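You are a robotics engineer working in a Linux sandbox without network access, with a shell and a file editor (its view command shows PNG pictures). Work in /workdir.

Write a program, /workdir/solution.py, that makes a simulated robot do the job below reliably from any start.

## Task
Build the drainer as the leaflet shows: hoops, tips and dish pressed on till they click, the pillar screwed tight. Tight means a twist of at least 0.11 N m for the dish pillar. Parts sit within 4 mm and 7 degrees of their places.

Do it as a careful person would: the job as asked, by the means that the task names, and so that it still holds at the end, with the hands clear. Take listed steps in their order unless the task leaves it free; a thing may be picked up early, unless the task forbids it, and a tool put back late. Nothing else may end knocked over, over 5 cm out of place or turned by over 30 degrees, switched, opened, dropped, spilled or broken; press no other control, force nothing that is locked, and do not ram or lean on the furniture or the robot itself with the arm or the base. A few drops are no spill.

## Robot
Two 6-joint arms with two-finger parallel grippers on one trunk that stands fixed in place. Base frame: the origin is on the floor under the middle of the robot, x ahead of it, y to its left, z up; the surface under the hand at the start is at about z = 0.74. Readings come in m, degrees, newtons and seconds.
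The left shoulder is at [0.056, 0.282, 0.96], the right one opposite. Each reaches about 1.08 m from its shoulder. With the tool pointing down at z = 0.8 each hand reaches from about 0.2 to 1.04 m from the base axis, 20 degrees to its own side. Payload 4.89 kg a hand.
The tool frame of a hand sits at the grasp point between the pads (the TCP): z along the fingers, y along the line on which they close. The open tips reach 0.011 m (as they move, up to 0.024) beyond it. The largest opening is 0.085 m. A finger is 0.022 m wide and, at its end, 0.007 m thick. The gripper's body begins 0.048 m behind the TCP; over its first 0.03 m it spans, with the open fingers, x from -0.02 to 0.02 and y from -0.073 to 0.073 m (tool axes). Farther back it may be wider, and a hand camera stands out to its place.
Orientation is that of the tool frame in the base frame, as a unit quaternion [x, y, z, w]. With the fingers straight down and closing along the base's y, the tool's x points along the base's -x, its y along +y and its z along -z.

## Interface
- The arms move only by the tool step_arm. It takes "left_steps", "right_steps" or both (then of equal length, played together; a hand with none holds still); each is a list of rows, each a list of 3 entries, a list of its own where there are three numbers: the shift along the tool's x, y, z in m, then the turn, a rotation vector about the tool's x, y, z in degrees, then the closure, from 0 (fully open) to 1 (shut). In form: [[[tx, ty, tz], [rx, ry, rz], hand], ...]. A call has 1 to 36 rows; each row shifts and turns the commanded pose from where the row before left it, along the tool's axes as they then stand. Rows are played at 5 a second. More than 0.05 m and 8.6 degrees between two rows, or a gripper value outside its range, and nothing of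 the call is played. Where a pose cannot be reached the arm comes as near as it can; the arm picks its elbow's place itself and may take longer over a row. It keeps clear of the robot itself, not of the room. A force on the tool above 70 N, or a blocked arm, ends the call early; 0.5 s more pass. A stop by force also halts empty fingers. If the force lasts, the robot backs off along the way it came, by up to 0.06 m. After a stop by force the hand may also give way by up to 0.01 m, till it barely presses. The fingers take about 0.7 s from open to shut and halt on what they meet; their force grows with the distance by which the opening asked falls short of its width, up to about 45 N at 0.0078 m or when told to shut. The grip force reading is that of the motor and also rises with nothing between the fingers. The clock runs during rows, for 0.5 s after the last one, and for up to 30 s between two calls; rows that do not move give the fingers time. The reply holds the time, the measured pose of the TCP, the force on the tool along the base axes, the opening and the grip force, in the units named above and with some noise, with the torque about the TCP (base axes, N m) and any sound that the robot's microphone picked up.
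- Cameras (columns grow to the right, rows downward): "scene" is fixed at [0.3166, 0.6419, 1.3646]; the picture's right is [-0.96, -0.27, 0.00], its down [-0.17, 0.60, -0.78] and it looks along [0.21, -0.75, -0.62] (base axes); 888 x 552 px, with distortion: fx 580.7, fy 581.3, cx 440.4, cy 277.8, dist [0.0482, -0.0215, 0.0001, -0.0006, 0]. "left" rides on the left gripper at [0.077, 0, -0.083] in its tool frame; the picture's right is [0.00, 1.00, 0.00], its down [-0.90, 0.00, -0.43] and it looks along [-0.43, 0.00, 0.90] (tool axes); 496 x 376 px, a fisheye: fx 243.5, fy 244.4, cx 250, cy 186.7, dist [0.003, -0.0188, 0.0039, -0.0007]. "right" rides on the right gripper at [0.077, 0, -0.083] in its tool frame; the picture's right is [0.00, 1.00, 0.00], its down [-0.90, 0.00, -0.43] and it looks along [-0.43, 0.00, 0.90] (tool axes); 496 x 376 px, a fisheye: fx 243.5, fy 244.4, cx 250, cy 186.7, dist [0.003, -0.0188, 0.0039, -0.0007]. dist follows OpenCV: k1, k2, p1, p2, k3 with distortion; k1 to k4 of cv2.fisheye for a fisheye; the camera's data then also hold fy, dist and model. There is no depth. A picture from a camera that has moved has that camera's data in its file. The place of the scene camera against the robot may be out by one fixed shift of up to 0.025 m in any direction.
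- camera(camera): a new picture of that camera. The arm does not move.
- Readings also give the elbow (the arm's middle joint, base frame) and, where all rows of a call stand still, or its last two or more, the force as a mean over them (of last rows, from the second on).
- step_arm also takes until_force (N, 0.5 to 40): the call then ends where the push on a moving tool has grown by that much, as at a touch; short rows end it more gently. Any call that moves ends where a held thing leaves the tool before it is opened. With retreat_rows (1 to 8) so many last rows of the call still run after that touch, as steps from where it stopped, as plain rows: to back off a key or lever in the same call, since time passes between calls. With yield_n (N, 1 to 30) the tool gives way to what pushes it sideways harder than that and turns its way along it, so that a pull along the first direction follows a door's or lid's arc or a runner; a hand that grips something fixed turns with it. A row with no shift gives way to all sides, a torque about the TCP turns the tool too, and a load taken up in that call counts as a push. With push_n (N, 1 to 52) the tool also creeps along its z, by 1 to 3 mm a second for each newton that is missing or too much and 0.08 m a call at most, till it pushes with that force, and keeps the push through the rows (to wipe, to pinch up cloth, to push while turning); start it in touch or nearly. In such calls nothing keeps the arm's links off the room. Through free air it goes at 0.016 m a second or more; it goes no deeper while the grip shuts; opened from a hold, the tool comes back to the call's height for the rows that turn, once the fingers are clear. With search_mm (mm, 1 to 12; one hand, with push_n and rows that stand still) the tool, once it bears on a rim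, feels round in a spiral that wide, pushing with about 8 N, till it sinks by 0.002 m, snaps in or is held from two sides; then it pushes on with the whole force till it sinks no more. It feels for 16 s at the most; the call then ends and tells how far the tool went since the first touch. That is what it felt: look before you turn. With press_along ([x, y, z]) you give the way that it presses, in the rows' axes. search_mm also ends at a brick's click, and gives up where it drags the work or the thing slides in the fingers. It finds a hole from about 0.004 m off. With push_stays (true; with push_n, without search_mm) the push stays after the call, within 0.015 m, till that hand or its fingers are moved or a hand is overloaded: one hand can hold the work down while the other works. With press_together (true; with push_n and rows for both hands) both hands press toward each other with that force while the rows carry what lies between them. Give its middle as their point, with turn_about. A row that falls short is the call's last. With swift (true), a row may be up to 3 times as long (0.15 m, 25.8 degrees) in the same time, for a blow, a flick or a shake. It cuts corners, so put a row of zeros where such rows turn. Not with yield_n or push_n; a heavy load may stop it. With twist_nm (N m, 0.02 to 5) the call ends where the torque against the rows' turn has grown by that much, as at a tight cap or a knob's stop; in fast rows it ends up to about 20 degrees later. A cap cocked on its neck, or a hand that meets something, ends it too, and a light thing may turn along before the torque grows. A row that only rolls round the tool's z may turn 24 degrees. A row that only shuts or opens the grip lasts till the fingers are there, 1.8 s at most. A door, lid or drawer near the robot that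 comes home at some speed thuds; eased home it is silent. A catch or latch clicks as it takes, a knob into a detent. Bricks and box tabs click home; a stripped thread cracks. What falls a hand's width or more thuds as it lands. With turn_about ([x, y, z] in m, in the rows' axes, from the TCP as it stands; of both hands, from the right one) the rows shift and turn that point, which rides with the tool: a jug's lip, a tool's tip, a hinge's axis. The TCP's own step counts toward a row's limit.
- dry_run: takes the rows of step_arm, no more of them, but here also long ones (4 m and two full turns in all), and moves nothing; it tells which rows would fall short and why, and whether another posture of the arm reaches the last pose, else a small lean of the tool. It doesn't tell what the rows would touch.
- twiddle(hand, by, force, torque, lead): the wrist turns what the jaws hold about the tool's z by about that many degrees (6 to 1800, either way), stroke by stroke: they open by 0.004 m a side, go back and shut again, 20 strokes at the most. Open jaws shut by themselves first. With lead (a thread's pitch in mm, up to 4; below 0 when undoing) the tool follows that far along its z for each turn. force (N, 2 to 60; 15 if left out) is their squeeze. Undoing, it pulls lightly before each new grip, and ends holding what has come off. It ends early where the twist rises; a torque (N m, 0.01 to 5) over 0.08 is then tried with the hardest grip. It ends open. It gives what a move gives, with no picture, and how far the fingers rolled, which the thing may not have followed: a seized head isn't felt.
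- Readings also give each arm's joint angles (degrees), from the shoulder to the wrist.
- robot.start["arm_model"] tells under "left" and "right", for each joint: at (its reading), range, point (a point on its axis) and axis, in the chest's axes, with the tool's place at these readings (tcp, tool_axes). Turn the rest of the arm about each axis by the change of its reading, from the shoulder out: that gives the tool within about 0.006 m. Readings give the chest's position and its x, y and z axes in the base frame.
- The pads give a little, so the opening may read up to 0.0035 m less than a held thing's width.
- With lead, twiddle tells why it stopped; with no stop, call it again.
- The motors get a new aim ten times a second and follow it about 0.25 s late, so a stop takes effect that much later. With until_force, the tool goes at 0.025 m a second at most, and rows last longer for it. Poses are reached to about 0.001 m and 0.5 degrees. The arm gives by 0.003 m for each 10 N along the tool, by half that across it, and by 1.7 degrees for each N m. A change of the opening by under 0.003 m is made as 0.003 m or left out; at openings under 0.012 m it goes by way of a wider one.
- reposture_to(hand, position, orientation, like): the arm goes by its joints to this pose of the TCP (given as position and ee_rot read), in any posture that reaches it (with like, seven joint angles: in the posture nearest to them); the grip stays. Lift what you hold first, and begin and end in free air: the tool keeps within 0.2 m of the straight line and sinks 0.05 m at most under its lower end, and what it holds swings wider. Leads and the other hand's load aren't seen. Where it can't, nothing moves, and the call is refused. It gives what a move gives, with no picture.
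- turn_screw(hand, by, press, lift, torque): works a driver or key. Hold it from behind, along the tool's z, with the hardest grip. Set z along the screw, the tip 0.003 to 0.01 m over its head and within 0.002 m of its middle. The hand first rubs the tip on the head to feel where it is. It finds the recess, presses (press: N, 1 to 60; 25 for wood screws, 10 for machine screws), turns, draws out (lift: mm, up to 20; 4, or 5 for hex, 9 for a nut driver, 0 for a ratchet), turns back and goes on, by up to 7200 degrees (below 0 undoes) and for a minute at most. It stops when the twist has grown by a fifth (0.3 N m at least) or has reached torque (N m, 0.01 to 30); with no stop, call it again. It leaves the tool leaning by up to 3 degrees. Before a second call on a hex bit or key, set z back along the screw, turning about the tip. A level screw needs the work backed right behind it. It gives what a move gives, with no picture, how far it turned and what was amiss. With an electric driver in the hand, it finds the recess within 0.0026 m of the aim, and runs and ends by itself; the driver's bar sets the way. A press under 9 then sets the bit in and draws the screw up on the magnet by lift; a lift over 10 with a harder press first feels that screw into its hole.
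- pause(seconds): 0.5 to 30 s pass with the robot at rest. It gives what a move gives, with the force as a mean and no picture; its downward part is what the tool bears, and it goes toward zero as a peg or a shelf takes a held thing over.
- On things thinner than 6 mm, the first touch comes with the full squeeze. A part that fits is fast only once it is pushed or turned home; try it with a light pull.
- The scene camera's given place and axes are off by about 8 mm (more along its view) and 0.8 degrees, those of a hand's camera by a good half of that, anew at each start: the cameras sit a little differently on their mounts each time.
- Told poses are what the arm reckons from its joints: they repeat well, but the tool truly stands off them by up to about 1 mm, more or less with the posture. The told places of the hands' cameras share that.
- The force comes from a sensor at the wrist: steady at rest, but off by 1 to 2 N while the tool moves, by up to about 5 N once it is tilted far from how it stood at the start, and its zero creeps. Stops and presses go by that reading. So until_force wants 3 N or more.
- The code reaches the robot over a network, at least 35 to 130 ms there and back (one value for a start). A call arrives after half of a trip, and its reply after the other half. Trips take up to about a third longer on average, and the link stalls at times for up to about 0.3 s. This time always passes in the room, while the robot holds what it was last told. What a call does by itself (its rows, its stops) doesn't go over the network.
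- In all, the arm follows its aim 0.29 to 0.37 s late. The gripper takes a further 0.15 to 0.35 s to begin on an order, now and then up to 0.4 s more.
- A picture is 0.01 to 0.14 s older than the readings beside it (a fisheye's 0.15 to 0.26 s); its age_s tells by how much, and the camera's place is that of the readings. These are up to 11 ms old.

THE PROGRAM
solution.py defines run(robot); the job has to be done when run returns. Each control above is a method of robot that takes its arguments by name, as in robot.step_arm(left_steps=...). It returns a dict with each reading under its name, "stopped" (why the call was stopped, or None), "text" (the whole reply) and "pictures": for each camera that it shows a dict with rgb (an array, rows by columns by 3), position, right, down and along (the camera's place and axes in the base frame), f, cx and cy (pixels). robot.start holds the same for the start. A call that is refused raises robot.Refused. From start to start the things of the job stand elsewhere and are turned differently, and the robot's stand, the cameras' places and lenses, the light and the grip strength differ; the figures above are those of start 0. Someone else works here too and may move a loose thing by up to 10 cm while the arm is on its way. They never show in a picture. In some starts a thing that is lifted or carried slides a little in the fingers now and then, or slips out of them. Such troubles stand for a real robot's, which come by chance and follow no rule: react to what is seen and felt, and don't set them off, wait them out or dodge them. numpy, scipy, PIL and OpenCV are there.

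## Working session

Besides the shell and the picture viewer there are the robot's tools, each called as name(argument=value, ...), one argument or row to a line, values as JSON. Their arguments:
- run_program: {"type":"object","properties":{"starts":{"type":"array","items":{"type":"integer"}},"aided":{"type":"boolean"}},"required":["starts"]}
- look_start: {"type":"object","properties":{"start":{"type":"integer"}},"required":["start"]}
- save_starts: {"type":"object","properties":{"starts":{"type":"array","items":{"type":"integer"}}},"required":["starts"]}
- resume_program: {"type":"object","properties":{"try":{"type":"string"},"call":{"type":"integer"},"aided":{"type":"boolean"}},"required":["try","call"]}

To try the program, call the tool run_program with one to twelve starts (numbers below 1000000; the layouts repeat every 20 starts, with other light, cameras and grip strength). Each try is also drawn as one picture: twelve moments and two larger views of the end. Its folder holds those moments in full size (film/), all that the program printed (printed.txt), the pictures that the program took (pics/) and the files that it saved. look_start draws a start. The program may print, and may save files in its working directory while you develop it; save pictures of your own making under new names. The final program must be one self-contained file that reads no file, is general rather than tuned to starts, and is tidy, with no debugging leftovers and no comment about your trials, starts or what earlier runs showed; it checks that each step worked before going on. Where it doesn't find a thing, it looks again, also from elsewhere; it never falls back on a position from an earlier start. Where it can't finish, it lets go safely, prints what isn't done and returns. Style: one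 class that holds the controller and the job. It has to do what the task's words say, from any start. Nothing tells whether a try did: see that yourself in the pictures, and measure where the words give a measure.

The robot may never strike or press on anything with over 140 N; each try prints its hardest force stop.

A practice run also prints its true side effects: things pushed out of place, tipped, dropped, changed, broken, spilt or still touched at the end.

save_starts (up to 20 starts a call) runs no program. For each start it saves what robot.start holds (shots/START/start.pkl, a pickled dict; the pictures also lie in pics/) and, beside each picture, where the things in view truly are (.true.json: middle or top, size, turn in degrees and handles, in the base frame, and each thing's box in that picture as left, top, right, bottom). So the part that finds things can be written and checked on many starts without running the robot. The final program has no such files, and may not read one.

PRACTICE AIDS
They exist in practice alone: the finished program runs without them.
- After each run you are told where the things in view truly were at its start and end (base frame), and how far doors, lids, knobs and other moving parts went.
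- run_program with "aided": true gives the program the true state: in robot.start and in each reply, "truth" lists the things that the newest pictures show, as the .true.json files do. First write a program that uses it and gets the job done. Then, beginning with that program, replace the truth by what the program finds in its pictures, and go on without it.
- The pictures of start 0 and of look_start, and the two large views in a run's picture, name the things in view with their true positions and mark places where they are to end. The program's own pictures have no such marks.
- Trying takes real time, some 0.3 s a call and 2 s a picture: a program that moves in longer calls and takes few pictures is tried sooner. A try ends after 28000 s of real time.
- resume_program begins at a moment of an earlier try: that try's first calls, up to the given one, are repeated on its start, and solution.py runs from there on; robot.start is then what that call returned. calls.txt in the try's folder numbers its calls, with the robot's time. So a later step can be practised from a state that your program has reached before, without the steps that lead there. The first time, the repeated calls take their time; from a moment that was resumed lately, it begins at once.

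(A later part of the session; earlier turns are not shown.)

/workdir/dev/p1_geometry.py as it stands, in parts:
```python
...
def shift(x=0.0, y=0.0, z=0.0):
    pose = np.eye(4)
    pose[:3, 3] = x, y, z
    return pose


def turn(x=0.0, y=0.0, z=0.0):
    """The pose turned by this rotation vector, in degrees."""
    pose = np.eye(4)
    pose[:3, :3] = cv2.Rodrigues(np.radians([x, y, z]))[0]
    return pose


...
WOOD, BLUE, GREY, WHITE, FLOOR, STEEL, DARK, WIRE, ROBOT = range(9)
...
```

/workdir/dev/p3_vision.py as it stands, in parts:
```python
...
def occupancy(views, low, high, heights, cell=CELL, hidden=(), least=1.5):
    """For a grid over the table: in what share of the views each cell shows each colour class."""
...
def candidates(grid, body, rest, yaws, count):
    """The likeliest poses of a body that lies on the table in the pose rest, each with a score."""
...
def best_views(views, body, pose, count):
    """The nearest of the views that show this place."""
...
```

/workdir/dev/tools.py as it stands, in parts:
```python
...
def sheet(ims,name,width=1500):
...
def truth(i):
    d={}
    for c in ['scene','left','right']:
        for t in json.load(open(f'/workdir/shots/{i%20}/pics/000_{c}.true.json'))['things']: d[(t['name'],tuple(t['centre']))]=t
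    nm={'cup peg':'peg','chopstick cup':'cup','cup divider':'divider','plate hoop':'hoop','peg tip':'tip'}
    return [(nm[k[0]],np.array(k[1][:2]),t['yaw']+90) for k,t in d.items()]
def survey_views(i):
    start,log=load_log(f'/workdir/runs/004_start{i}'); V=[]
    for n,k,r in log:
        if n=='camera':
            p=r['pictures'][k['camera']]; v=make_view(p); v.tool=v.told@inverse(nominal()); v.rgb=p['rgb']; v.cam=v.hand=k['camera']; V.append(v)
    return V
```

```bash
cd /workdir && cat dev/p3_vision.py
```

```text
# ---------------------------------------------------------------- pictures

FINGER_MASKS = {}


def make_view(picture, mount=np.eye(4), tool=None, opening=FULLY_OPEN):
    """A hand camera's picture with its lens and its pose; mount corrects the pose that is told."""
    told = shift(*picture["position"])
    u, _, vt = np.linalg.svd(np.array([picture["right"], picture["down"], picture["along"]]).T)
    told[:3, :3] = u @ vt
    rgb = cv2.GaussianBlur(picture["rgb"].astype(np.float32), (0, 0), 0.6)
    warmth = np.log((rgb[..., 0] + 12) / (rgb[..., 2] + 12))
    return Record(image=np.dstack([rgb, warmth]), told=told, pose=told @ mount, tool=tool, opening=opening, neutral=0.0,
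                  focus=np.array([picture["f"], picture["fy"]]),
                  centre=np.array([picture["cx"], picture["cy"]]), lens=np.array(picture["dist"]))


def project(view, points, pose=None):
    pose = view.pose if pose is None else pose
    local = (points - pose[:3, 3].astype(points.dtype)) @ pose[:3, :3].astype(points.dtype)
    off = np.hypot(local[..., 0], local[..., 1]) + 1e-9
    angle = np.minimum(np.arctan2(off, local[..., 2]), 1.5)
    square, (k1, k2, k3, k4) = angle * angle, view.lens.tolist()
    scale = angle * (1 + square * (k1 + square * (k2 + square * (k3 + square * k4)))) / off
    return local[..., :2] * scale[..., None] * view.focus.astype(points.dtype) + view.centre.astype(points.dtype)


def in_picture(view, pixels, border=3):
    rows, columns = view.image.shape[:2]
    return ((pixels > border).all(-1) & (pixels < (columns - 1 - border, rows - 1 - border)).all(-1)
            & (np.linalg.norm(pixels - view.centre, axis=-1) < 0.98 * view.focus[0]))


def sample(image, pixels):
    """The image at these sub-pixel places."""
    flat = pixels.reshape(-1, 2).astype(np.float32)
    grid = np.vstack([flat, np.zeros((1024 - len(flat) % 1024, 2), np.float32)]).reshape(-1, 1024, 2)
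    values = cv2.remap(image, grid, None, cv2.INTER_LINEAR, borderMode=cv2.BORDER_REPLICATE)
    return values.reshape((-1,) + image.shape[2:])[:len(flat)].reshape(pixels.shape[:-1] + image.shape[2:])


def own_gripper(view):
    """The camera's own gripper as a (shape, pose) pair, a little grown, since it hides things."""
    key = round(view.opening / MM)
    if key not in FINGER_MASKS:
        FINGER_MASKS[key] = shape(*[(piece, ROBOT) for piece in gripper_pieces(key * MM, 1.2)])
    return FINGER_MASKS[key], view.tool


def contour(view, body, pose, others=(), colours=(BLUE, GREY, WHITE, FLOOR, STEEL, DARK)):
    """The points of a body's outline that this view should show, with the colours on either side."""
    eye = apply(inverse(pose), view.pose[:3, 3])
    edges = body.edges
    sight = edges[:, :3] - eye
    rim = (sight * edges[:, 6:9]).sum(1) * (sight * edges[:, 9:12]).sum(1) < 0
    rim &= np.isin(body.colours, colours)
    edges, sight, inner = edges[rim], sight[rim], body.colours[rim]
    out = unit(np.cross(sight, edges[:, 3:6]))
    out *= np.sign((out * (edges[:, 6:9] + edges[:, 9:12])).sum(1))[:, None]
    distance = np.linalg.norm(sight, axis=1)
    pixel = distance[:, None] / view.focus[0]
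    things = [(body, pose), own_gripper(view), *others]
    depth, outer = cast(view.pose[:3, 3], unit(sight + 0.4 * pixel * out) @ pose[:3, :3].T, things)
    keep = (depth > distance - 2.5 * pixel[:, 0]) & (outer != inner) & (outer != ROBOT) & (outer != WIRE)
    beyond = cast(view.pose[:3, 3], unit(sight + 2.0 * pixel * out)[keep] @ pose[:3, :3].T, things)[1]
    keep[keep] = (beyond == outer[keep]) | (inner[keep] == DARK)
    pixels = project(view, apply(pose, edges[:, :3]))
    keep &= in_picture(view, pixels)
    edges, pixels = edges[keep], pixels[keep]
    along = project(view, apply(pose, edges[:, :3] + edges[:, 3:6] * edges[:, 12:] / 2)) - pixels
    across = unit(along[:, ::-1] * (1, -1))
    across *= np.sign((across * (project(view, apply(pose, edges[:, :3] + out[keep] * MM)) - pixels)).sum(1))[:, None]
    return Record(view=view, points=edges[:, :3], across=across, inner=inner[keep], outer=outer[keep],
                  length=np.minimum(2 * np.linalg.norm(along, axis=1), 6.0))


def find_edges(line, pixels, reach):
    """Looks across a contour, up to reach pixels each way, for the colour step that belongs there."""
    offsets = np.arange(-reach - 1, reach + 1.01, 0.5)
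    along = line.across[:, ::-1] * (1, -1)
    places = pixels[:, None] + offsets[:, None] * line.across[:, None]
    profile = sum(sample(line.view.image, places + side * along[:, None]) for side in (-1, 0, 1)) / 3
    step = profile[:, 2:] - profile[:, :-2]
    level = profile[..., :3].mean((1, 2))[:, None] + 40
    redder, lighter, warmer = (step[..., 0] - step[..., 2]) / level, step[..., :3].mean(-1) / level, step[..., 3]
    inner, outer = line.inner[:, None], line.outer[:, None]
    strength = np.select(
        [inner == DARK, outer == DARK, inner == BLUE, outer == BLUE,
         (inner == STEEL) | (outer == STEEL), outer == WOOD, inner == GREY, outer == GREY],
        [lighter, -lighter, redder, -redder, np.abs(lighter) + 0.5 * np.abs(warmer), warmer,
         1.6 * warmer + 0.15 * lighter, -1.6 * warmer - 0.15 * lighter], np.abs(lighter))
    peaks = (strength[:, 1:-1] >= strength[:, :-2]) & (strength[:, 1:-1] > strength[:, 2:])
    offsets = offsets[2:-2]
    merit = np.minimum(strength[:, 1:-1], 0.25) * peaks * np.exp(-(offsets / reach) ** 2)
    best, rows = merit.argmax(1), np.arange(len(pixels))
    before, top, after = (strength[rows, best + k] for k in range(3))
    line.offset = offsets[best] + 0.25 * np.clip((after - before) / (2 * top - before - after + 1e-9), -1, 1)
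    line.clear = np.clip((top - 0.012) / 0.04, 0, 1) * (merit[rows, best] > 0)
    line.target = (pixels * line.across).sum(1) + line.offset


def adjust(lines, place, values, spread, reaches):
    """Finds the values with which place(line, values) puts the contours on the pictures' edges.

    spread is how far each value may be from zero. Returns the values and their covariance."""
    values, spread = np.array(values, float), np.asarray(spread, float)

    def misses(trial):
        return np.concatenate([(place(line, trial) * line.across).sum(1) - line.target for line in lines])

    for reach in reaches:
        for line in lines:
            find_edges(line, place(line, values), reach)
        trust = np.concatenate([line.clear * line.length for line in lines]) / 12
        base = misses(values)
        slopes = np.array([(misses(values + 1e-3 * d) - base) * 1e3 if d.any() else 0 * base
                           for d in np.diag(spread)]).T
        prior, step = values / np.where(spread > 0, spread, np.inf), np.zeros(len(values))
        for _ in range(6):
            weight = trust / (1 + ((base + slopes @ step) / (0.22 * reach)) ** 2) / (0.22 * reach) ** 2
            normal = slopes.T @ (slopes * weight[:, None]) + np.eye(len(values))
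            step = -np.linalg.solve(normal, slopes.T @ (weight * base) + prior)
        values = values + step * spread
    for line in lines:
        find_edges(line, place(line, values), 2.5)
    return values, np.linalg.inv(normal) * np.outer(spread, spread)


def agreement(lines):
    """The share of the contours' length that lies on an edge in the pictures."""
    length = sum(line.length.sum() for line in lines)
    return sum((line.length * line.clear * (np.abs(line.offset) < 1.3)).sum() for line in lines) / (length + 15)


def fit(body, pose, views, spread, rounds=((7, 4), (3, 2)), others=(), frames=None):
    """Refines a body's pose on the views; spread (m and degrees) is how far off it may be.

    With frames (a pose for each view) the pose is given in these, as for a thing in the fingers."""
    frames = frames or [np.eye(4)] * len(views)
    values, found = np.zeros(6), Record(pose=pose, quality=0.0, seen=0.0, lines=[])
    for reaches in rounds:
        lines = []
        for view, frame in zip(views, frames):
            line = contour(view, body, frame @ found.pose, others)
            line.eye = inverse(frame) @ view.pose
            lines += [line] if len(line.points) > 3 else []
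        if not lines:
            break
        values, cover = adjust(lines, lambda line, step: project(
            line.view, apply(nudged(pose, step), line.points), line.eye), values, spread, reaches)
        found = Record(pose=nudged(pose, values), step=values, doubt=np.sqrt(np.diag(cover)), lines=lines,
                       quality=agreement(lines), seen=sum(line.length.sum() for line in lines))
    return found


def calibrate(tray, views):
    """How a hand's camera truly sits on its mount, from views of the tray with the hand turned."""
    values = np.zeros(12 + 3 * len(views))
    spread = [0.02, 0.02, 0, 0, 0, 3] + [0.005] * 3 + [0.5] * 3 + [0.0002] * 3 * len(views)

    def mount(trial):
        return shift(*trial[6:9]) @ turn(*trial[9:12])

    def place(line, trial):
        points = apply(nudged(tray, trial[:6]), line.points) + trial[line.slot:line.slot + 3]
        return project(line.view, points, line.view.told @ mount(trial))

    for reaches, colours in (((16, 10, 6), [FLOOR]), ((5, 3), [FLOOR, GREY]), ((2.5, 2), [FLOOR, GREY])):
        lines = []
        for k, view in enumerate(views):
            view.pose = view.told @ mount(values)
            lines.append(contour(view, TRAY, nudged(tray, values[:6]), colours=colours))
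            lines[-1].slot = 12 + 3 * k
        values, _ = adjust(lines, place, values, spread, reaches)
    for view in views:
        view.pose = view.told @ mount(values)
    return Record(mount=mount(values), tray=nudged(tray, values[:6]), quality=agreement(lines))


def neutral_warmth(tray, views):
    """The warmth that a camera gives to the tray's plain floor."""
    spots = apply(tray, [[-0.042, y, TRAY_FLOOR * MM] for y in np.linspace(-0.12, 0.12, 25)])
    pixels = [project(view, spots) for view in views]
    return np.median(np.concatenate([sample(v.image, p[in_picture(v, p)])[:, 3] for v, p in zip(views, pixels)]))


# ---------------------------------------------------------------- finding things in several views

CELL, LAYER = 0.003, 0.006


def silhouette(view, things, grow=0):
    """Mask of the pixels that the (shape, pose) pairs cover."""
    mask = np.zeros(view.image.shape[:2], np.uint8)
    for body, pose in things:
        for piece in body.solids:
            pixels = project(view, apply(pose, np.vstack([piece.corners, piece.edges[:, :3]])))
            cv2.fillConvexPoly(mask, cv2.convexHull(pixels.round().astype(np.int32)), 1)
    return cv2.dilate(mask, np.ones((2 * grow + 1,) * 2, np.uint8)) > 0


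def ramp(values, low, high):
    return np.clip((values - low) / (high - low), 0, 1)


def colour_classes(view, hidden=()):
    """For each pixel: is it usable, and is it blue, not wood, grey, white or dark."""
    rows, columns = view.image.shape[:2]
    usable = in_picture(view, np.dstack(np.meshgrid(np.arange(columns), np.arange(rows))))
    usable &= ~silhouette(view, [own_gripper(view), *hidden], 3)
    red, green, _, warmth = np.moveaxis(view.image, 2, 0)
    warmth = warmth - view.neutral
    wood = ramp(warmth, 0.12, 0.26) * ramp((red - green) / (green + 12), -0.06, 0.0)
    level = view.image[..., :3].mean(2)
    level = level / np.percentile(level[usable & ((wood > 0.9) | (wood.max() <= 0.9))], 60)
    blue = ramp(warmth, -0.26, -0.42)
    plain = (1 - wood) * (1 - blue)
    maps = [np.ones_like(blue), blue, 1 - wood, plain * ramp(level, 1.45, 1.2), plain * ramp(level, 0.95, 1.15),
            (1 - blue) * ramp(level, 0.72, 0.55)]
    return (np.dstack(maps) * usable[..., None]).astype(np.float32)


def occupancy(views, low, high, heights, cell=CELL, hidden=(), least=1.5):
    """For a grid over the table: in what share of the views each cell shows each colour class."""
    xs, ys = (np.arange(a, b, cell, dtype=np.float32) for a, b in zip(low, high))
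    points = np.stack(np.meshgrid(xs, ys, np.float32(0), indexing="ij"), -1)[:, :, 0]
    total = np.zeros((6, len(heights), len(xs), len(ys)), np.float32)
    for view in views:
        classes = colour_classes(view, hidden)
        for k, height in enumerate(heights):
            points[..., 2] = TABLE + height
            total[:, k] += np.moveaxis(cv2.remap(classes, project(view, points), None, cv2.INTER_NEAREST), 2, 0)
    total[1:] /= np.maximum(total[0], least)
    return Record(low=np.array(low), count=total[0], solid=total[2],
                  share={BLUE: total[1], FLOOR: total[2], GREY: total[3], WHITE: total[4], DARK: total[5]})


def template(body):
    """Points inside a body and points just outside it, for each of its colours."""
    if not hasattr(body, "template"):
        step = np.clip(body.radius / 20, 0.002, 0.006)
        axes = [np.arange(a - 0.012, b + 0.012, step) for a, b in zip(body.corners.min(0), body.corners.max(0))]
        points = np.stack(np.meshgrid(*axes), -1).reshape(-1, 3) + 1e-4
        outside = np.array([(points @ s.faces[:, :3].T + s.faces[:, 3]).max(1) for s in body.solids])
        colours, body.template = np.array([s.colour for s in body.solids]), {}
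        shuffle = np.random.default_rng(0).permutation
        for colour in set(colours) & ({FLOOR} if body is TRAY else {BLUE, GREY, WHITE, DARK}):
            away = outside[colours == colour].min(0)
            inner, outer = points[away < (step / 2 if colour == DARK else 0)], points[(away > 0.006) & (away < 0.011)]
            if colour in (DARK, FLOOR):
                outer = outer[np.abs(outer[:, 2] - inner[:, 2].mean()) < 0.005]
            body.template[colour] = shuffle(inner)[:70], shuffle(outer)[:110]
    return body.template


def candidates(grid, body, rest, yaws, count):
    """The likeliest poses of a body that lies on the table in the pose rest, each with a score."""
    border = int(body.radius / CELL * 2) + 8
    layers, rows, columns = grid.count.shape
    padded = {colour: np.pad(grid.share[colour] ** 2, ((0, 0), (border,) * 2, (border,) * 2))
              for colour in template(body)}
    best, best_yaw = np.zeros((rows, columns), np.float32), np.zeros((rows, columns))
    for yaw in yaws:
        score = np.zeros_like(best)
        for colour, groups in template(body).items():
            for sign, points in zip((1, -1), groups):
                points = apply(turn(z=yaw) @ rest, points)
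                points = points[points[:, 2] > 0]
                total = np.zeros_like(best)
                for (i, j), height in zip((points[:, :2] / CELL).round().astype(int) + border, points[:, 2]):
                    total += padded[colour][min(int(height / LAYER), layers - 1), i:i + rows, j:j + columns]
                score += sign * total / len(points) / len(padded)
        best_yaw[score > best] = yaw
        best = np.maximum(best, score)
    peaks = np.argwhere((best == ndimage.maximum_filter(best, 9)) & (best > 0.15))
    peaks = sorted(peaks, key=lambda at: -best[tuple(at)])[:count]
    return [(best[tuple(at)], shift(*(grid.low + at * CELL), TABLE) @ turn(z=best_yaw[tuple(at)]) @ rest)
            for at in peaks]


def best_views(views, body, pose, count):
    """The nearest of the views that show this place."""
    middle = apply(pose, body.middle)

    def shows(view):
        way = middle - view.pose[:3, 3]
        return (in_picture(view, project(view, middle), 15)
                and cast(view.pose[:3, 3], unit(way)[None], [own_gripper(view)])[0][0] > np.linalg.norm(way))

    return sorted(filter(shows, views), key=lambda view: np.linalg.norm(view.pose[:3, 3] - middle))[:count]


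def find_tray(views):
    grid = occupancy(views, (0.35, -0.45), (0.9, 0.45), [0.008], least=1)
    guesses = [pose @ turn(z=flip) for _, pose in candidates(grid, TRAY, np.eye(4), range(-90, 90, 3), 2)
               for flip in (0, 180)]
    fits = [fit(TRAY, pose, best_views(views, TRAY, pose, 1), [0.01, 0.01, 0.01, 0, 0, 3], ((9, 5), (3, 2)))
            for pose in guesses]
    return max(fits, key=lambda found: found.quality, default=None)
```

```bash
cd /workdir && cat dev/tools.py dev/rec.py dev/e3.py dev/t1.py
```

```text
import pickle,sys,glob,json,time
for _f in ('p1_geometry','p2_kit','p3_vision'):
    try: exec(open(f'/workdir/dev/{_f}.py').read())
    except FileNotFoundError: pass
def nominal():
    T=shift(0.077,0,-0.083); a=np.radians(25.4)
    T[:3,:3]=np.array([[0,1,0],[-np.cos(a),0,-np.sin(a)],[-np.sin(a),0,np.cos(a)]]).T
    return T
def overlay(lines,place,scale=4,pad=12,size=None,bare=False):
    out=[]
    for l in lines:
        px=place(l)
        if len(px)==0: continue
        lo=np.maximum(px.min(0)-pad,0).astype(int); hi=np.minimum(px.max(0)+pad,(495,375)).astype(int)
        im=np.clip(getattr(l.view,'rgb',l.view.image[...,:3]),0,255).astype(np.uint8)[lo[1]:hi[1],lo[0]:hi[0]]
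        s=scale if size is None else size/max(im.shape[:2])
        im=cv2.resize(im,None,fx=s,fy=s,interpolation=cv2.INTER_CUBIC)
        ok=(np.abs(l.offset)<1.3)&(l.clear>.3) if hasattr(l,'offset') else np.ones(len(px),bool)
        if not bare:
          for p,o in zip(px,ok):
            q=((p-lo+.5)*s-.5)*16
            cv2.circle(im,tuple(int(a) for a in q),18,(0,255,0) if o else (255,0,0),-1,cv2.LINE_AA,4)
        out.append(im[::-1,::-1])
    return out
def sheet(ims,name,width=1500):
    rows=[];row=[];w=0
    for m in ims:
        if w+m.shape[1]>width and row: rows.append(row);row=[];w=0
        row.append(m);w+=m.shape[1]
    rows.append(row)
    W=max(sum(m.shape[1] for m in r) for r in rows)
    out=np.zeros((sum(max(m.shape[0] for m in r) for r in rows),W,3),np.uint8);y=0
    for r in rows:
        x=0
        for m in r: out[y:y+m.shape[0],x:x+m.shape[1]]=m;x+=m.shape[1]
        y+=max(m.shape[0] for m in r)
    cv2.imwrite(name,out[:,:,::-1])
def load3():
    S=pickle.load(open('/workdir/runs/003_start0/shots.pkl','rb'))
    V=[]
    for s in S:
        v=make_view(s); v.tool=v.told@inverse(nominal()); v.rgb=s['rgb']; v.cam=s['cam']; V.append(v)
        if v.cam=='right': v.pose=v.told@mount_of([.00376,.00407,.0019,-.33,.35,.28])
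    return V
def mount_of(x): return shift(*x[:3])@turn(*x[3:6])
def measure(build,dims,pose,views,posespread,dimspread=1.0,rounds=((8,5),(4,2.5),(2.5,2),(2,2)),cams=None,others=()):
    """fit dims (dict) + pose (+ camera mounts) ; points move with dims via nearest-solid corner interpolation"""
    keys=list(dims); pose=pose.copy()
    for reaches in rounds:
        body=build(dims)
        lines=[contour(v,body,pose,others) for v in views]
        lines=[l for l in lines if len(l.points)]
        # derivative of every edge point wrt each dim: barycentric on own solid's corner pair
        tree=cKDTree(body.edges[:,:3]); own=np.concatenate([[i]*len(s.edges) for i,s in enumerate(body.solids)])
        D=[]
        for k in keys:
            d2=dict(dims); d2[k]+=0.01
            D.append([(np.asarray(p[0],float)*MM-s.corners)/0.01 for p,s in zip(build(d2,True),body.solids)])
        for l in lines:
            idx=tree.query(l.points)[1]; l.D=np.zeros((len(idx),3,len(keys)))
            for n,i in enumerate(idx):
                s=body.solids[own[i]]; e=body.edges[i]; rel=s.corners-e[:3]; t=rel@e[3:6]
                on=np.linalg.norm(rel-t[:,None]*e[3:6],axis=1)<1e-7
                a=np.flatnonzero(on&(t<=0)); b=np.flatnonzero(on&(t>0))
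                if not len(a) or not len(b): continue
                a=a[0];b=b[0];w=-t[a]/(t[b]-t[a])
                for j in range(len(keys)): l.D[n,:,j]=D[j][own[i]][a]*(1-w)+D[j][own[i]][b]*w
        nk=len(keys); names=list(cams or {})
        def place(l,x):
            P=apply(nudged(pose,x[:6]),l.points+l.D@x[6:6+nk])+x[l.j:l.j+3]
            if cams:
                j=6+nk+6*names.index(l.view.cam)
                return project(l.view,P,l.view.told@mount_of(x[j:j+6]))
            return project(l.view,P)
        x0=np.r_[np.zeros(6+nk),*[cams[n] for n in names]]
        sp=np.r_[posespread,[dimspread]*nk,*[[.005]*3+[.5]*3 for n in names]]
        for n,l in enumerate(lines): l.j=len(x0)+3*n
        x0=np.r_[x0,np.zeros(3*len(lines))]; sp=np.r_[sp,[.0002]*3*len(lines)]
        x,C=adjust(lines,place,x0,sp,reaches)
        ag=agreement(lines); off=np.concatenate([l.offset[(l.clear>.5)] for l in lines])
        show=lambda l,x=x,pose0=pose: project(l.view,apply(pose,l.points+l.D@x[6:6+nk])+x[l.j:l.j+3])
        pose=nudged(pose,x[:6])
        for j,k in enumerate(keys): dims[k]+=x[6+j]
        for j,n in enumerate(names):
            cams[n]=x[6+nk+6*j:12+nk+6*j]
            for v in views:
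                if v.cam==n: v.pose=v.told@mount_of(cams[n])
    print('agree %.2f mad %.2f'%(ag,np.median(np.abs(off))),'pose',pose[:3,3].round(4),rotation_vector(pose).round(2),{k:round(float(v),2) for k,v in dims.items()})
    return pose,lines,show
def load_log(d):
    start,log=pickle.load(open(d+'/log.pkl','rb'))
    for n,k,r in log:
        if isinstance(r,dict):
            for p in r['pictures'].values(): p['rgb']=cv2.imdecode(p['rgb'],1)
    return start,log
def truth(i):
    d={}
    for c in ['scene','left','right']:
        for t in json.load(open(f'/workdir/shots/{i%20}/pics/000_{c}.true.json'))['things']: d[(t['name'],tuple(t['centre']))]=t
    nm={'cup peg':'peg','chopstick cup':'cup','cup divider':'divider','plate hoop':'hoop','peg tip':'tip'}
    return [(nm[k[0]],np.array(k[1][:2]),t['yaw']+90) for k,t in d.items()]
def survey_views(i):
    start,log=load_log(f'/workdir/runs/004_start{i}'); V=[]
    for n,k,r in log:
        if n=='camera':
            p=r['pictures'][k['camera']]; v=make_view(p); v.tool=v.told@inverse(nominal()); v.rgb=p['rgb']; v.cam=v.hand=k['camera']; V.append(v)
    return V


import pickle as _pickle, time as _time, builtins as _b, traceback as _tb
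_run = run
class _Rec:
    def __init__(s, r):
        s.r = r; s.start = r.start; s.Refused = r.Refused; s.log = []; s.n = 0
    def __getattr__(s, name):
        def f(**kw):
            try:
                out = getattr(s.r, name)(**kw)
            except s.r.Refused as e:
                s.log.append((name, kw, e.args)); _b.print('      REFUSED', name, e); raise
            s.n += 1
            keep = {k: v for k, v in out.items() if k != 'pictures'}
            keep['pictures'] = {c: {k: (v if k != 'rgb' else cv2.imencode('.png', v)[1]) for k, v in p.items()} for c, p in out.get('pictures', {}).items()}
            s.log.append((name, kw, keep))
            ex = [l for l in out['text'].split('\n') if not l.startswith(('left', 'right', 'chest', 'time_s', 'taken'))]
            if ex or out['stopped'] or any(k not in ('left_steps', 'right_steps', 'camera') for k in kw):
                h = kw.get('hand') or ('left' if 'left_steps' in kw else 'right')
                _b.print('      #%d' % s.n, name, {k: v for k, v in kw.items() if 'steps' not in k}, out.get('time_s'), out.get(h + '_position'), 'F', out.get(h + '_force'), 'T', out.get(h + '_wrist_torque'), 'w', out.get(h + '_gripper_width'), ex)
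            return out
        return f
def run(robot):
    r = _Rec(robot); t = _time.time(); c = _time.process_time()
    try:
        _run(r)
    except Exception:
        _b.print(_tb.format_exc())
    _pickle.dump((robot.start, r.log), open('log.pkl', 'wb'))
    _b.print('real %.0f s, cpu %.0f s, calls %d' % (_time.time() - t, _time.process_time() - c, r.n))
class C:
    def __init__(s, robot): s.robot=robot; s.reading=robot.start
    def tool(s,h):
        T=shift(*s.reading[h+'_position']); T[:3,:3]=Rotation.from_quat(s.reading[h+'_ee_rot']).as_matrix(); return T
    def rows(s,h,xyzy):
        T=s.tool(h); y0=heading(-T[:3,0]); p0=T[:3,3].copy(); p1=np.array(xyzy[:3])
        n=int(max(np.linalg.norm(p1-p0)/.045,abs(xyzy[3]-y0)/8))+1; out=[]
        for i in range(1,n+1):
            N=pointing_down(*(p0+(p1-p0)*i/n),y0+(xyzy[3]-y0)*i/n); D=inverse(T)@N; T=N
            out.append([D[:3,3].tolist(),rotation_vector(D).tolist(),0])
        return out+[[[0,0,0],[0,0,0],0]]
    def go(s,h,p,pic=True):
        s.reading=s.robot.step_arm(**{h+'_steps':s.rows(h,p)})
        d=gap(s.tool(h),pointing_down(*p))
        if d[0]>.003 or d[1]>1: print('short',h,p,d)
        if pic: s.robot.camera(camera=h)
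def run(robot):
    c=C(robot)
    c.go('left',(.40,.58,1.05,0),False)
    for h,s in (('right',-1),('left',1)):
        for x,y,yaw in ((.45,.40,0),(.66,.44,0),(.72,.30,90),(.72,.10,-90),(.45,.12,0)):
            c.go(h,(x,s*y,1.02,-s*yaw))
        for yaw in (-110,-55,0,55,110):
            c.go(h,(.61,-.03,.90,-s*yaw))
        c.go(h,(.55,s*.1,1.05,0),False)
        c.go(h,(.40,s*.58,1.05,0),False)
exec(open('/workdir/dev/tools.py').read())
np.set_printoptions(suppress=True,linewidth=200)
out={}
for i in (1,3,4,7,8,10,13,18):
    V=survey_views(i); t=time.time()
    f=find_tray([V[4],V[14]]); print(i,'tray',f.pose[:3,3].round(4),heading(f.pose[:3,0]).round(1),round(f.quality,2),round(time.time()-t,1))
    for h,ids in (('right',range(5,10)),('left',range(15,20))):
        t=time.time(); T=f.pose.copy(); T[2,3]=TABLE
        c=calibrate(T,[V[k] for k in ids]+[V[ids[0]-1]]); n=neutral_warmth(c.tray,[V[k] for k in ids])
        print('   ',h,(c.mount[:3,3]*1e3).round(1),rotation_vector(c.mount).round(2),c.tray[:3,3].round(4),heading(c.tray[:3,0]).round(2),round(c.quality,2),round(n,3),round(time.time()-t,1))
        out[i,h]=(c.mount,c.tray,n)
pickle.dump(out,open('/workdir/dev/cal4.pkl','wb'))
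```

View /workdir/start0/pics/000_scene.png

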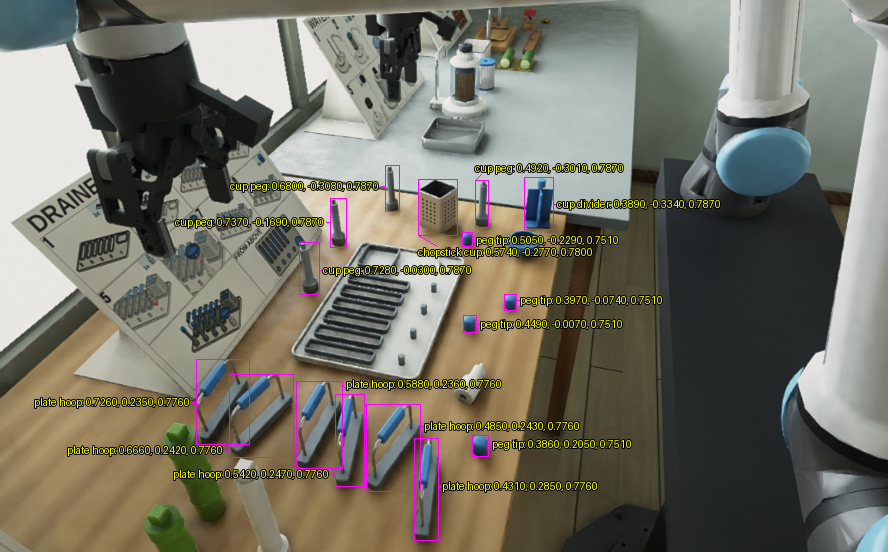

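```bash
cd /workdir && cat > dev/t2.py <<'EOF'
exec(open('/workdir/dev/tools.py').read())
V=survey_views(int(sys.argv[1]))
sheet([V[k].rgb[::-1,::-1] for k in (0,1,2,3,4,7,10,11,12,13,14,17)],'/workdir/v/s.png',1500)
EOF
python dev/t2.py 1; python - <<'EOF'
import pickle
s=pickle.load(open('/workdir/shots/0/start.pkl','rb'))
print(s.keys()); 
import pprint; pprint.pprint(s['arm_model'],width=200); print(s['text'][:3000])
EOF
```

```text
dict_keys(['stopped', 'text', 'time_s', 'left_position', 'left_ee_rot', 'left_force', 'left_wrist_torque', 'left_gripper_width', 'left_grip_force', 'left_joint angles', 'left_elbow', 'right_position', 'right_ee_rot', 'right_force', 'right_wrist_torque', 'right_gripper_width', 'right_grip_force', 'right_joint angles', 'right_elbow', 'chest position', 'chest axes', 'pictures', 'arm_model'])
{'left': {'at': [1.8, 14.42, 0.0, 82.41, 96.83, 90.0, 1.82],
          'axis': [[0.0, 0.0, -1.0], [0.0314, 0.9995, 0.0], [0.0, 0.0, 0.0], [0.0314, 0.9995, 0.0], [-0.0314, -0.9995, 0.0], [0.9995, -0.0314, -0.0001], [0.0001, 0.0, 1.0]],
          'point': [[0.06, 0.42, 0.0], [0.0557, 0.2821, 0.0], [0.0557, 0.2821, 0.0], [0.1656, 0.4097, 0.4116], [0.5546, 0.3975, 0.3649], [0.5506, 0.2705, 0.3649], [0.6506, 0.2674, 0.2649]],
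          'range': [[-170.0, 170.0], [-95.0, 112.0], [0.0, 0.0], [2.0, 164.0], [-66.0, 273.0], [-170.0, 170.0], [-175.0, 175.0]],
          'slides': [False, False, False, False, False, False, False],
          'tcp': [0.6505, 0.2674, 0.1229],
          'tool_axes': [[-1.0, -0.0003, 0.0001], [-0.0003, 1.0, 0.0], [-0.0001, 0.0, -1.0]]},
 'right': {'at': [-2.49, 15.28, 0.0, 94.68, 109.96, 89.91, -2.49],
           'axis': [[0.0, 0.0, 1.0], [0.0435, 0.9991, 0.0], [0.0, 0.0, 0.0], [0.0435, 0.9991, 0.0], [-0.0435, -0.9991, 0.0], [-0.9991, 0.0435, -0.0001], [0.0001, 0.0015, -1.0]],
           'point': [[0.06, -0.42, 0.0], [0.066, -0.2821, 0.0], [0.066, -0.2821, 0.0], [0.1722, -0.4179, 0.41], [0.5403, -0.4339, 0.2762], [0.5458, -0.307, 0.2762], [0.6457, -0.3112, 0.1762]],
           'range': [[-170.0, 170.0], [-95.0, 112.0], [0.0, 0.0], [2.0, 164.0], [-66.0, 273.0], [-170.0, 170.0], [-175.0, 175.0]],
           'slides': [False, False, False, False, False, False, False],
           'tcp': [0.6458, -0.311, 0.0341],
           'tool_axes': [[-1.0, -0.0001, -0.0001], [-0.0001, 1.0, 0.0015], [0.0001, 0.0015, -1.0]]}}
time_s: 0.0
left_position: [0.6504, 0.2677, 1.0827]
left_ee_rot: [0.0, 1.0, 0.0, 0.0]
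left_force: [0.0, 0.0, 0.0]
left_wrist_torque: [0.0, 0.0, 0.0]
left_gripper_width: 0.0853
left_grip_force: 0.0
left_joint angles: [1.8, 14.4, 0.0, 82.4, 96.8, 90.0, 1.8]
left_elbow: [0.165, 0.41, 1.3721]
right_position: [0.646, -0.3107, 0.9943]
right_ee_rot: [0.0, 1.0, 0.001, 0.0]
right_force: [0.0, 0.0, 0.0]
right_wrist_torque: [0.0, 0.0, 0.0]
right_gripper_width: 0.0853
right_grip_force: 0.1
right_joint angles: [-2.5, 15.3, 0.0, 94.7, 110.0, 89.9, -2.5]
right_elbow: [0.172, -0.418, 1.37]
chest position: [0.0002, 0.0001, 0.96]
chest axes: [[1.0, 0.0004, 0.0], [-0.0004, 1.0, 0.0], [0.0, 0.0, 1.0]]
```

View /workdir/v/s.png

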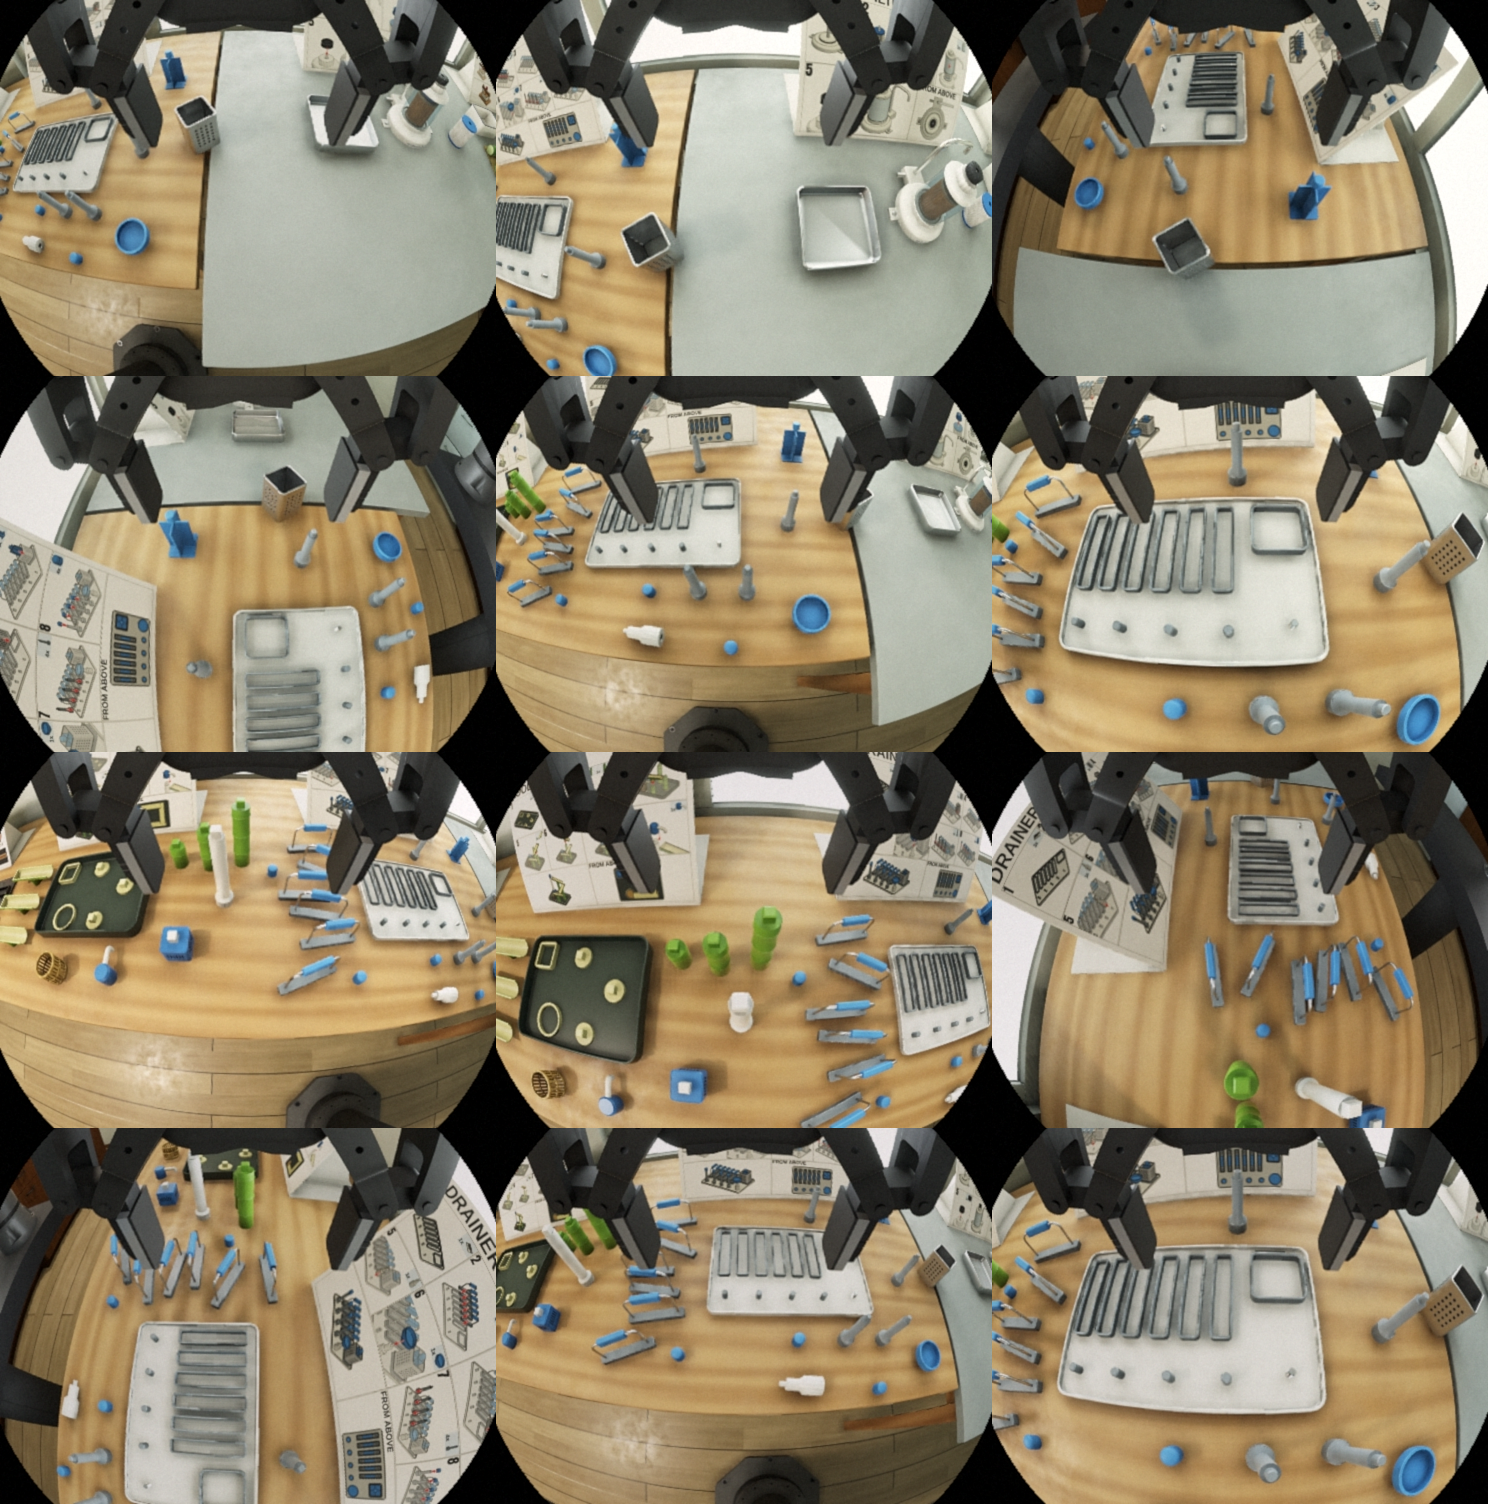

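```bash
cd /workdir && cat > dev/t3.py <<'EOF'
exec(open('/workdir/dev/tools.py').read())
np.set_printoptions(suppress=True,linewidth=200)
CAL=pickle.load(open('/workdir/dev/cal4.pkl','rb'))
def calviews(i):
    V=survey_views(i)
    for v in V:
        m,T,n=CAL[i,v.cam]; v.pose=v.told@m; v.neutral=n
    return V,CAL[i,'left'][1]
def lying(kind):
    body=SHAPES[kind]
    hull=ConvexHull(body.corners); eq=hull.equations
    return eq
if __name__=='__main__':
  i=int(sys.argv[1]); V,T=calviews(i)
  S=[V[k] for k in (0,1,2,3,4,7,10,11,12,13,14,17)]
  t=time.time()
  lo=(0.33,T[1,3]-.42); hi=(0.95,T[1,3]+.55)
  g=occupancy(S,lo,hi,np.arange(0.003,0.1,LAYER)); print('occ',time.time()-t)
  ims=[]
  for k in (1,3,6,10):
    im=np.dstack([g.share[GREY][k]**2,g.share[WHITE][k]**2,g.share[BLUE][k]**2]); 
    im=(np.clip(im,0,1)*255).astype(np.uint8)[::-1,::-1]
    ims.append(cv2.resize(im,None,fx=2,fy=2,interpolation=cv2.INTER_NEAREST))
  for a in (g.share[DARK][13]**2,g.count[1]/12):
    ims.append(cv2.resize((np.dstack([a]*3)*255).astype(np.uint8)[::-1,::-1],None,fx=2,fy=2,interpolation=cv2.INTER_NEAREST))
  sheet(ims,'/workdir/v/s.png',1400)
  tr=truth(i)
  rests={k:np.eye(4) for k in SHAPES}; rests['pillar']=shift(z=.0147)@turn(y=90)@shift(z=-.025)
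  yaws={'hoop':range(0,180,6),'cup':range(0,90,10),'divider':range(0,90,10),'pillar':range(0,360,15)}
  cnt={'hoop':6,'peg':4,'tip':4}
  for k,b in SHAPES.items():
    t=time.time()
    C=candidates(g,b,rests[k],yaws.get(k,[0]),cnt.get(k,1)+4); t1=time.time()-t
    print(k,round(t1,2))
    for sc,p in C:
        f=fit(b,p,best_views(S,b,p,4),[.004,.004,0,0,0,8 if k in yaws else 0],((5,3),(2.5,2)))
        d=min([(np.linalg.norm(f.pose[:2,3]-xy),n) for n,xy,y in tr if n==k] or [(9,'')])
        print('   %.2f q %.2f seen %4.0f'%(sc,f.quality,f.seen),f.pose[:2,3].round(3),'err %.1f'%(d[0]*1e3) if d[0]<.02 else '')
    print('  ',round(time.time()-t,1))
EOF
python dev/t3.py 1
```

```text
occ 0.8808157444000244
hoop 0.18
   0.72 q 0.87 seen  771 [0.539 0.263] err 1.0
   0.71 q 0.87 seen  637 [0.475 0.305] err 0.6
   0.68 q 0.81 seen  730 [0.589 0.276] err 1.0
   0.66 q 0.93 seen  690 [0.688 0.254] err 0.3
   0.65 q 0.86 seen  632 [0.629 0.294] err 0.8
   0.63 q 0.85 seen  668 [0.756 0.266] err 0.9
   0.30 q 0.14 seen  610 [ 0.833 -0.234] 
   0.27 q 0.34 seen  957 [0.661 0.17 ] 
   0.27 q 0.23 seen  794 [ 0.699 -0.11 ] 
   0.26 q 0.33 seen  934 [0.686 0.17 ] 
   0.4
cup 0.04
   0.70 q 0.82 seen 1124 [ 0.652 -0.317] err 0.9
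   0.61 q 0.25 seen  682 [0.643 0.553] 
   0.46 q 0.20 seen  885 [0.575 0.56 ] 
   0.34 q 0.14 seen  676 [0.603 0.562] 
   0.28 q 0.29 seen  895 [0.854 0.164] 
   0.2
divider 0.06
   0.64 q 0.93 seen  557 [ 0.829 -0.235] err 1.0
   0.51 q 0.24 seen  639 [ 0.455 -0.227] 
   0.42 q 0.25 seen  570 [0.524 0.503] 
   0.18 q 0.00 seen  635 [ 0.417 -0.102] 
   0.17 q 0.00 seen  860 [0.504 0.028] 
   0.2
pillar 0.09
   0.82 q 0.74 seen  435 [ 0.424 -0.   ] 
   0.63 q 0.12 seen  270 [ 0.935 -0.337] 
   0.60 q 0.40 seen  361 [0.851 0.207] 
   0.59 q 0.05 seen  520 [ 0.685 -0.059] 
   0.59 q 0.16 seen  334 [ 0.905 -0.154] 
   0.2
dish 0.06
   0.73 q 0.95 seen  387 [ 0.458 -0.221] 
   0.49 q 0.44 seen  390 [0.526 0.511] 
   0.48 q 0.32 seen  347 [ 0.829 -0.238] 
   0.16 q 0.06 seen  431 [ 0.405 -0.098] 
   0.1
peg 0.02
   0.81 q 0.96 seen  528 [ 0.499 -0.127] err 0.2
   0.77 q 0.93 seen  451 [ 0.5   -0.052] err 1.1
   0.75 q 0.96 seen  534 [ 0.625 -0.202] err 0.6
   0.70 q 0.86 seen  472 [ 0.781 -0.029] err 0.5
   0.54 q 0.00 seen  241 [ 0.339 -0.385] 
   0.50 q 0.11 seen  358 [0.709 0.407] 
   0.47 q 0.12 seen  357 [0.704 0.472] 
   0.43 q 0.18 seen  363 [0.725 0.535] 
   0.2
tip 0.01
   0.77 q 0.90 seen  169 [ 0.413 -0.104] err 0.6
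   0.77 q 0.94 seen  228 [0.498 0.03 ] err 0.1
   0.75 q 0.90 seen  174 [0.473 0.217] err 0.8
   0.66 q 0.92 seen  172 [0.684 0.352] err 0.3
   0.49 q 0.33 seen  154 [0.537 0.529] 
   0.42 q 0.40 seen  151 [0.513 0.498] 
   0.41 q 0.25 seen  213 [ 0.475 -0.229] 
   0.41 q 0.26 seen  156 [0.541 0.504] 
   0.1
```

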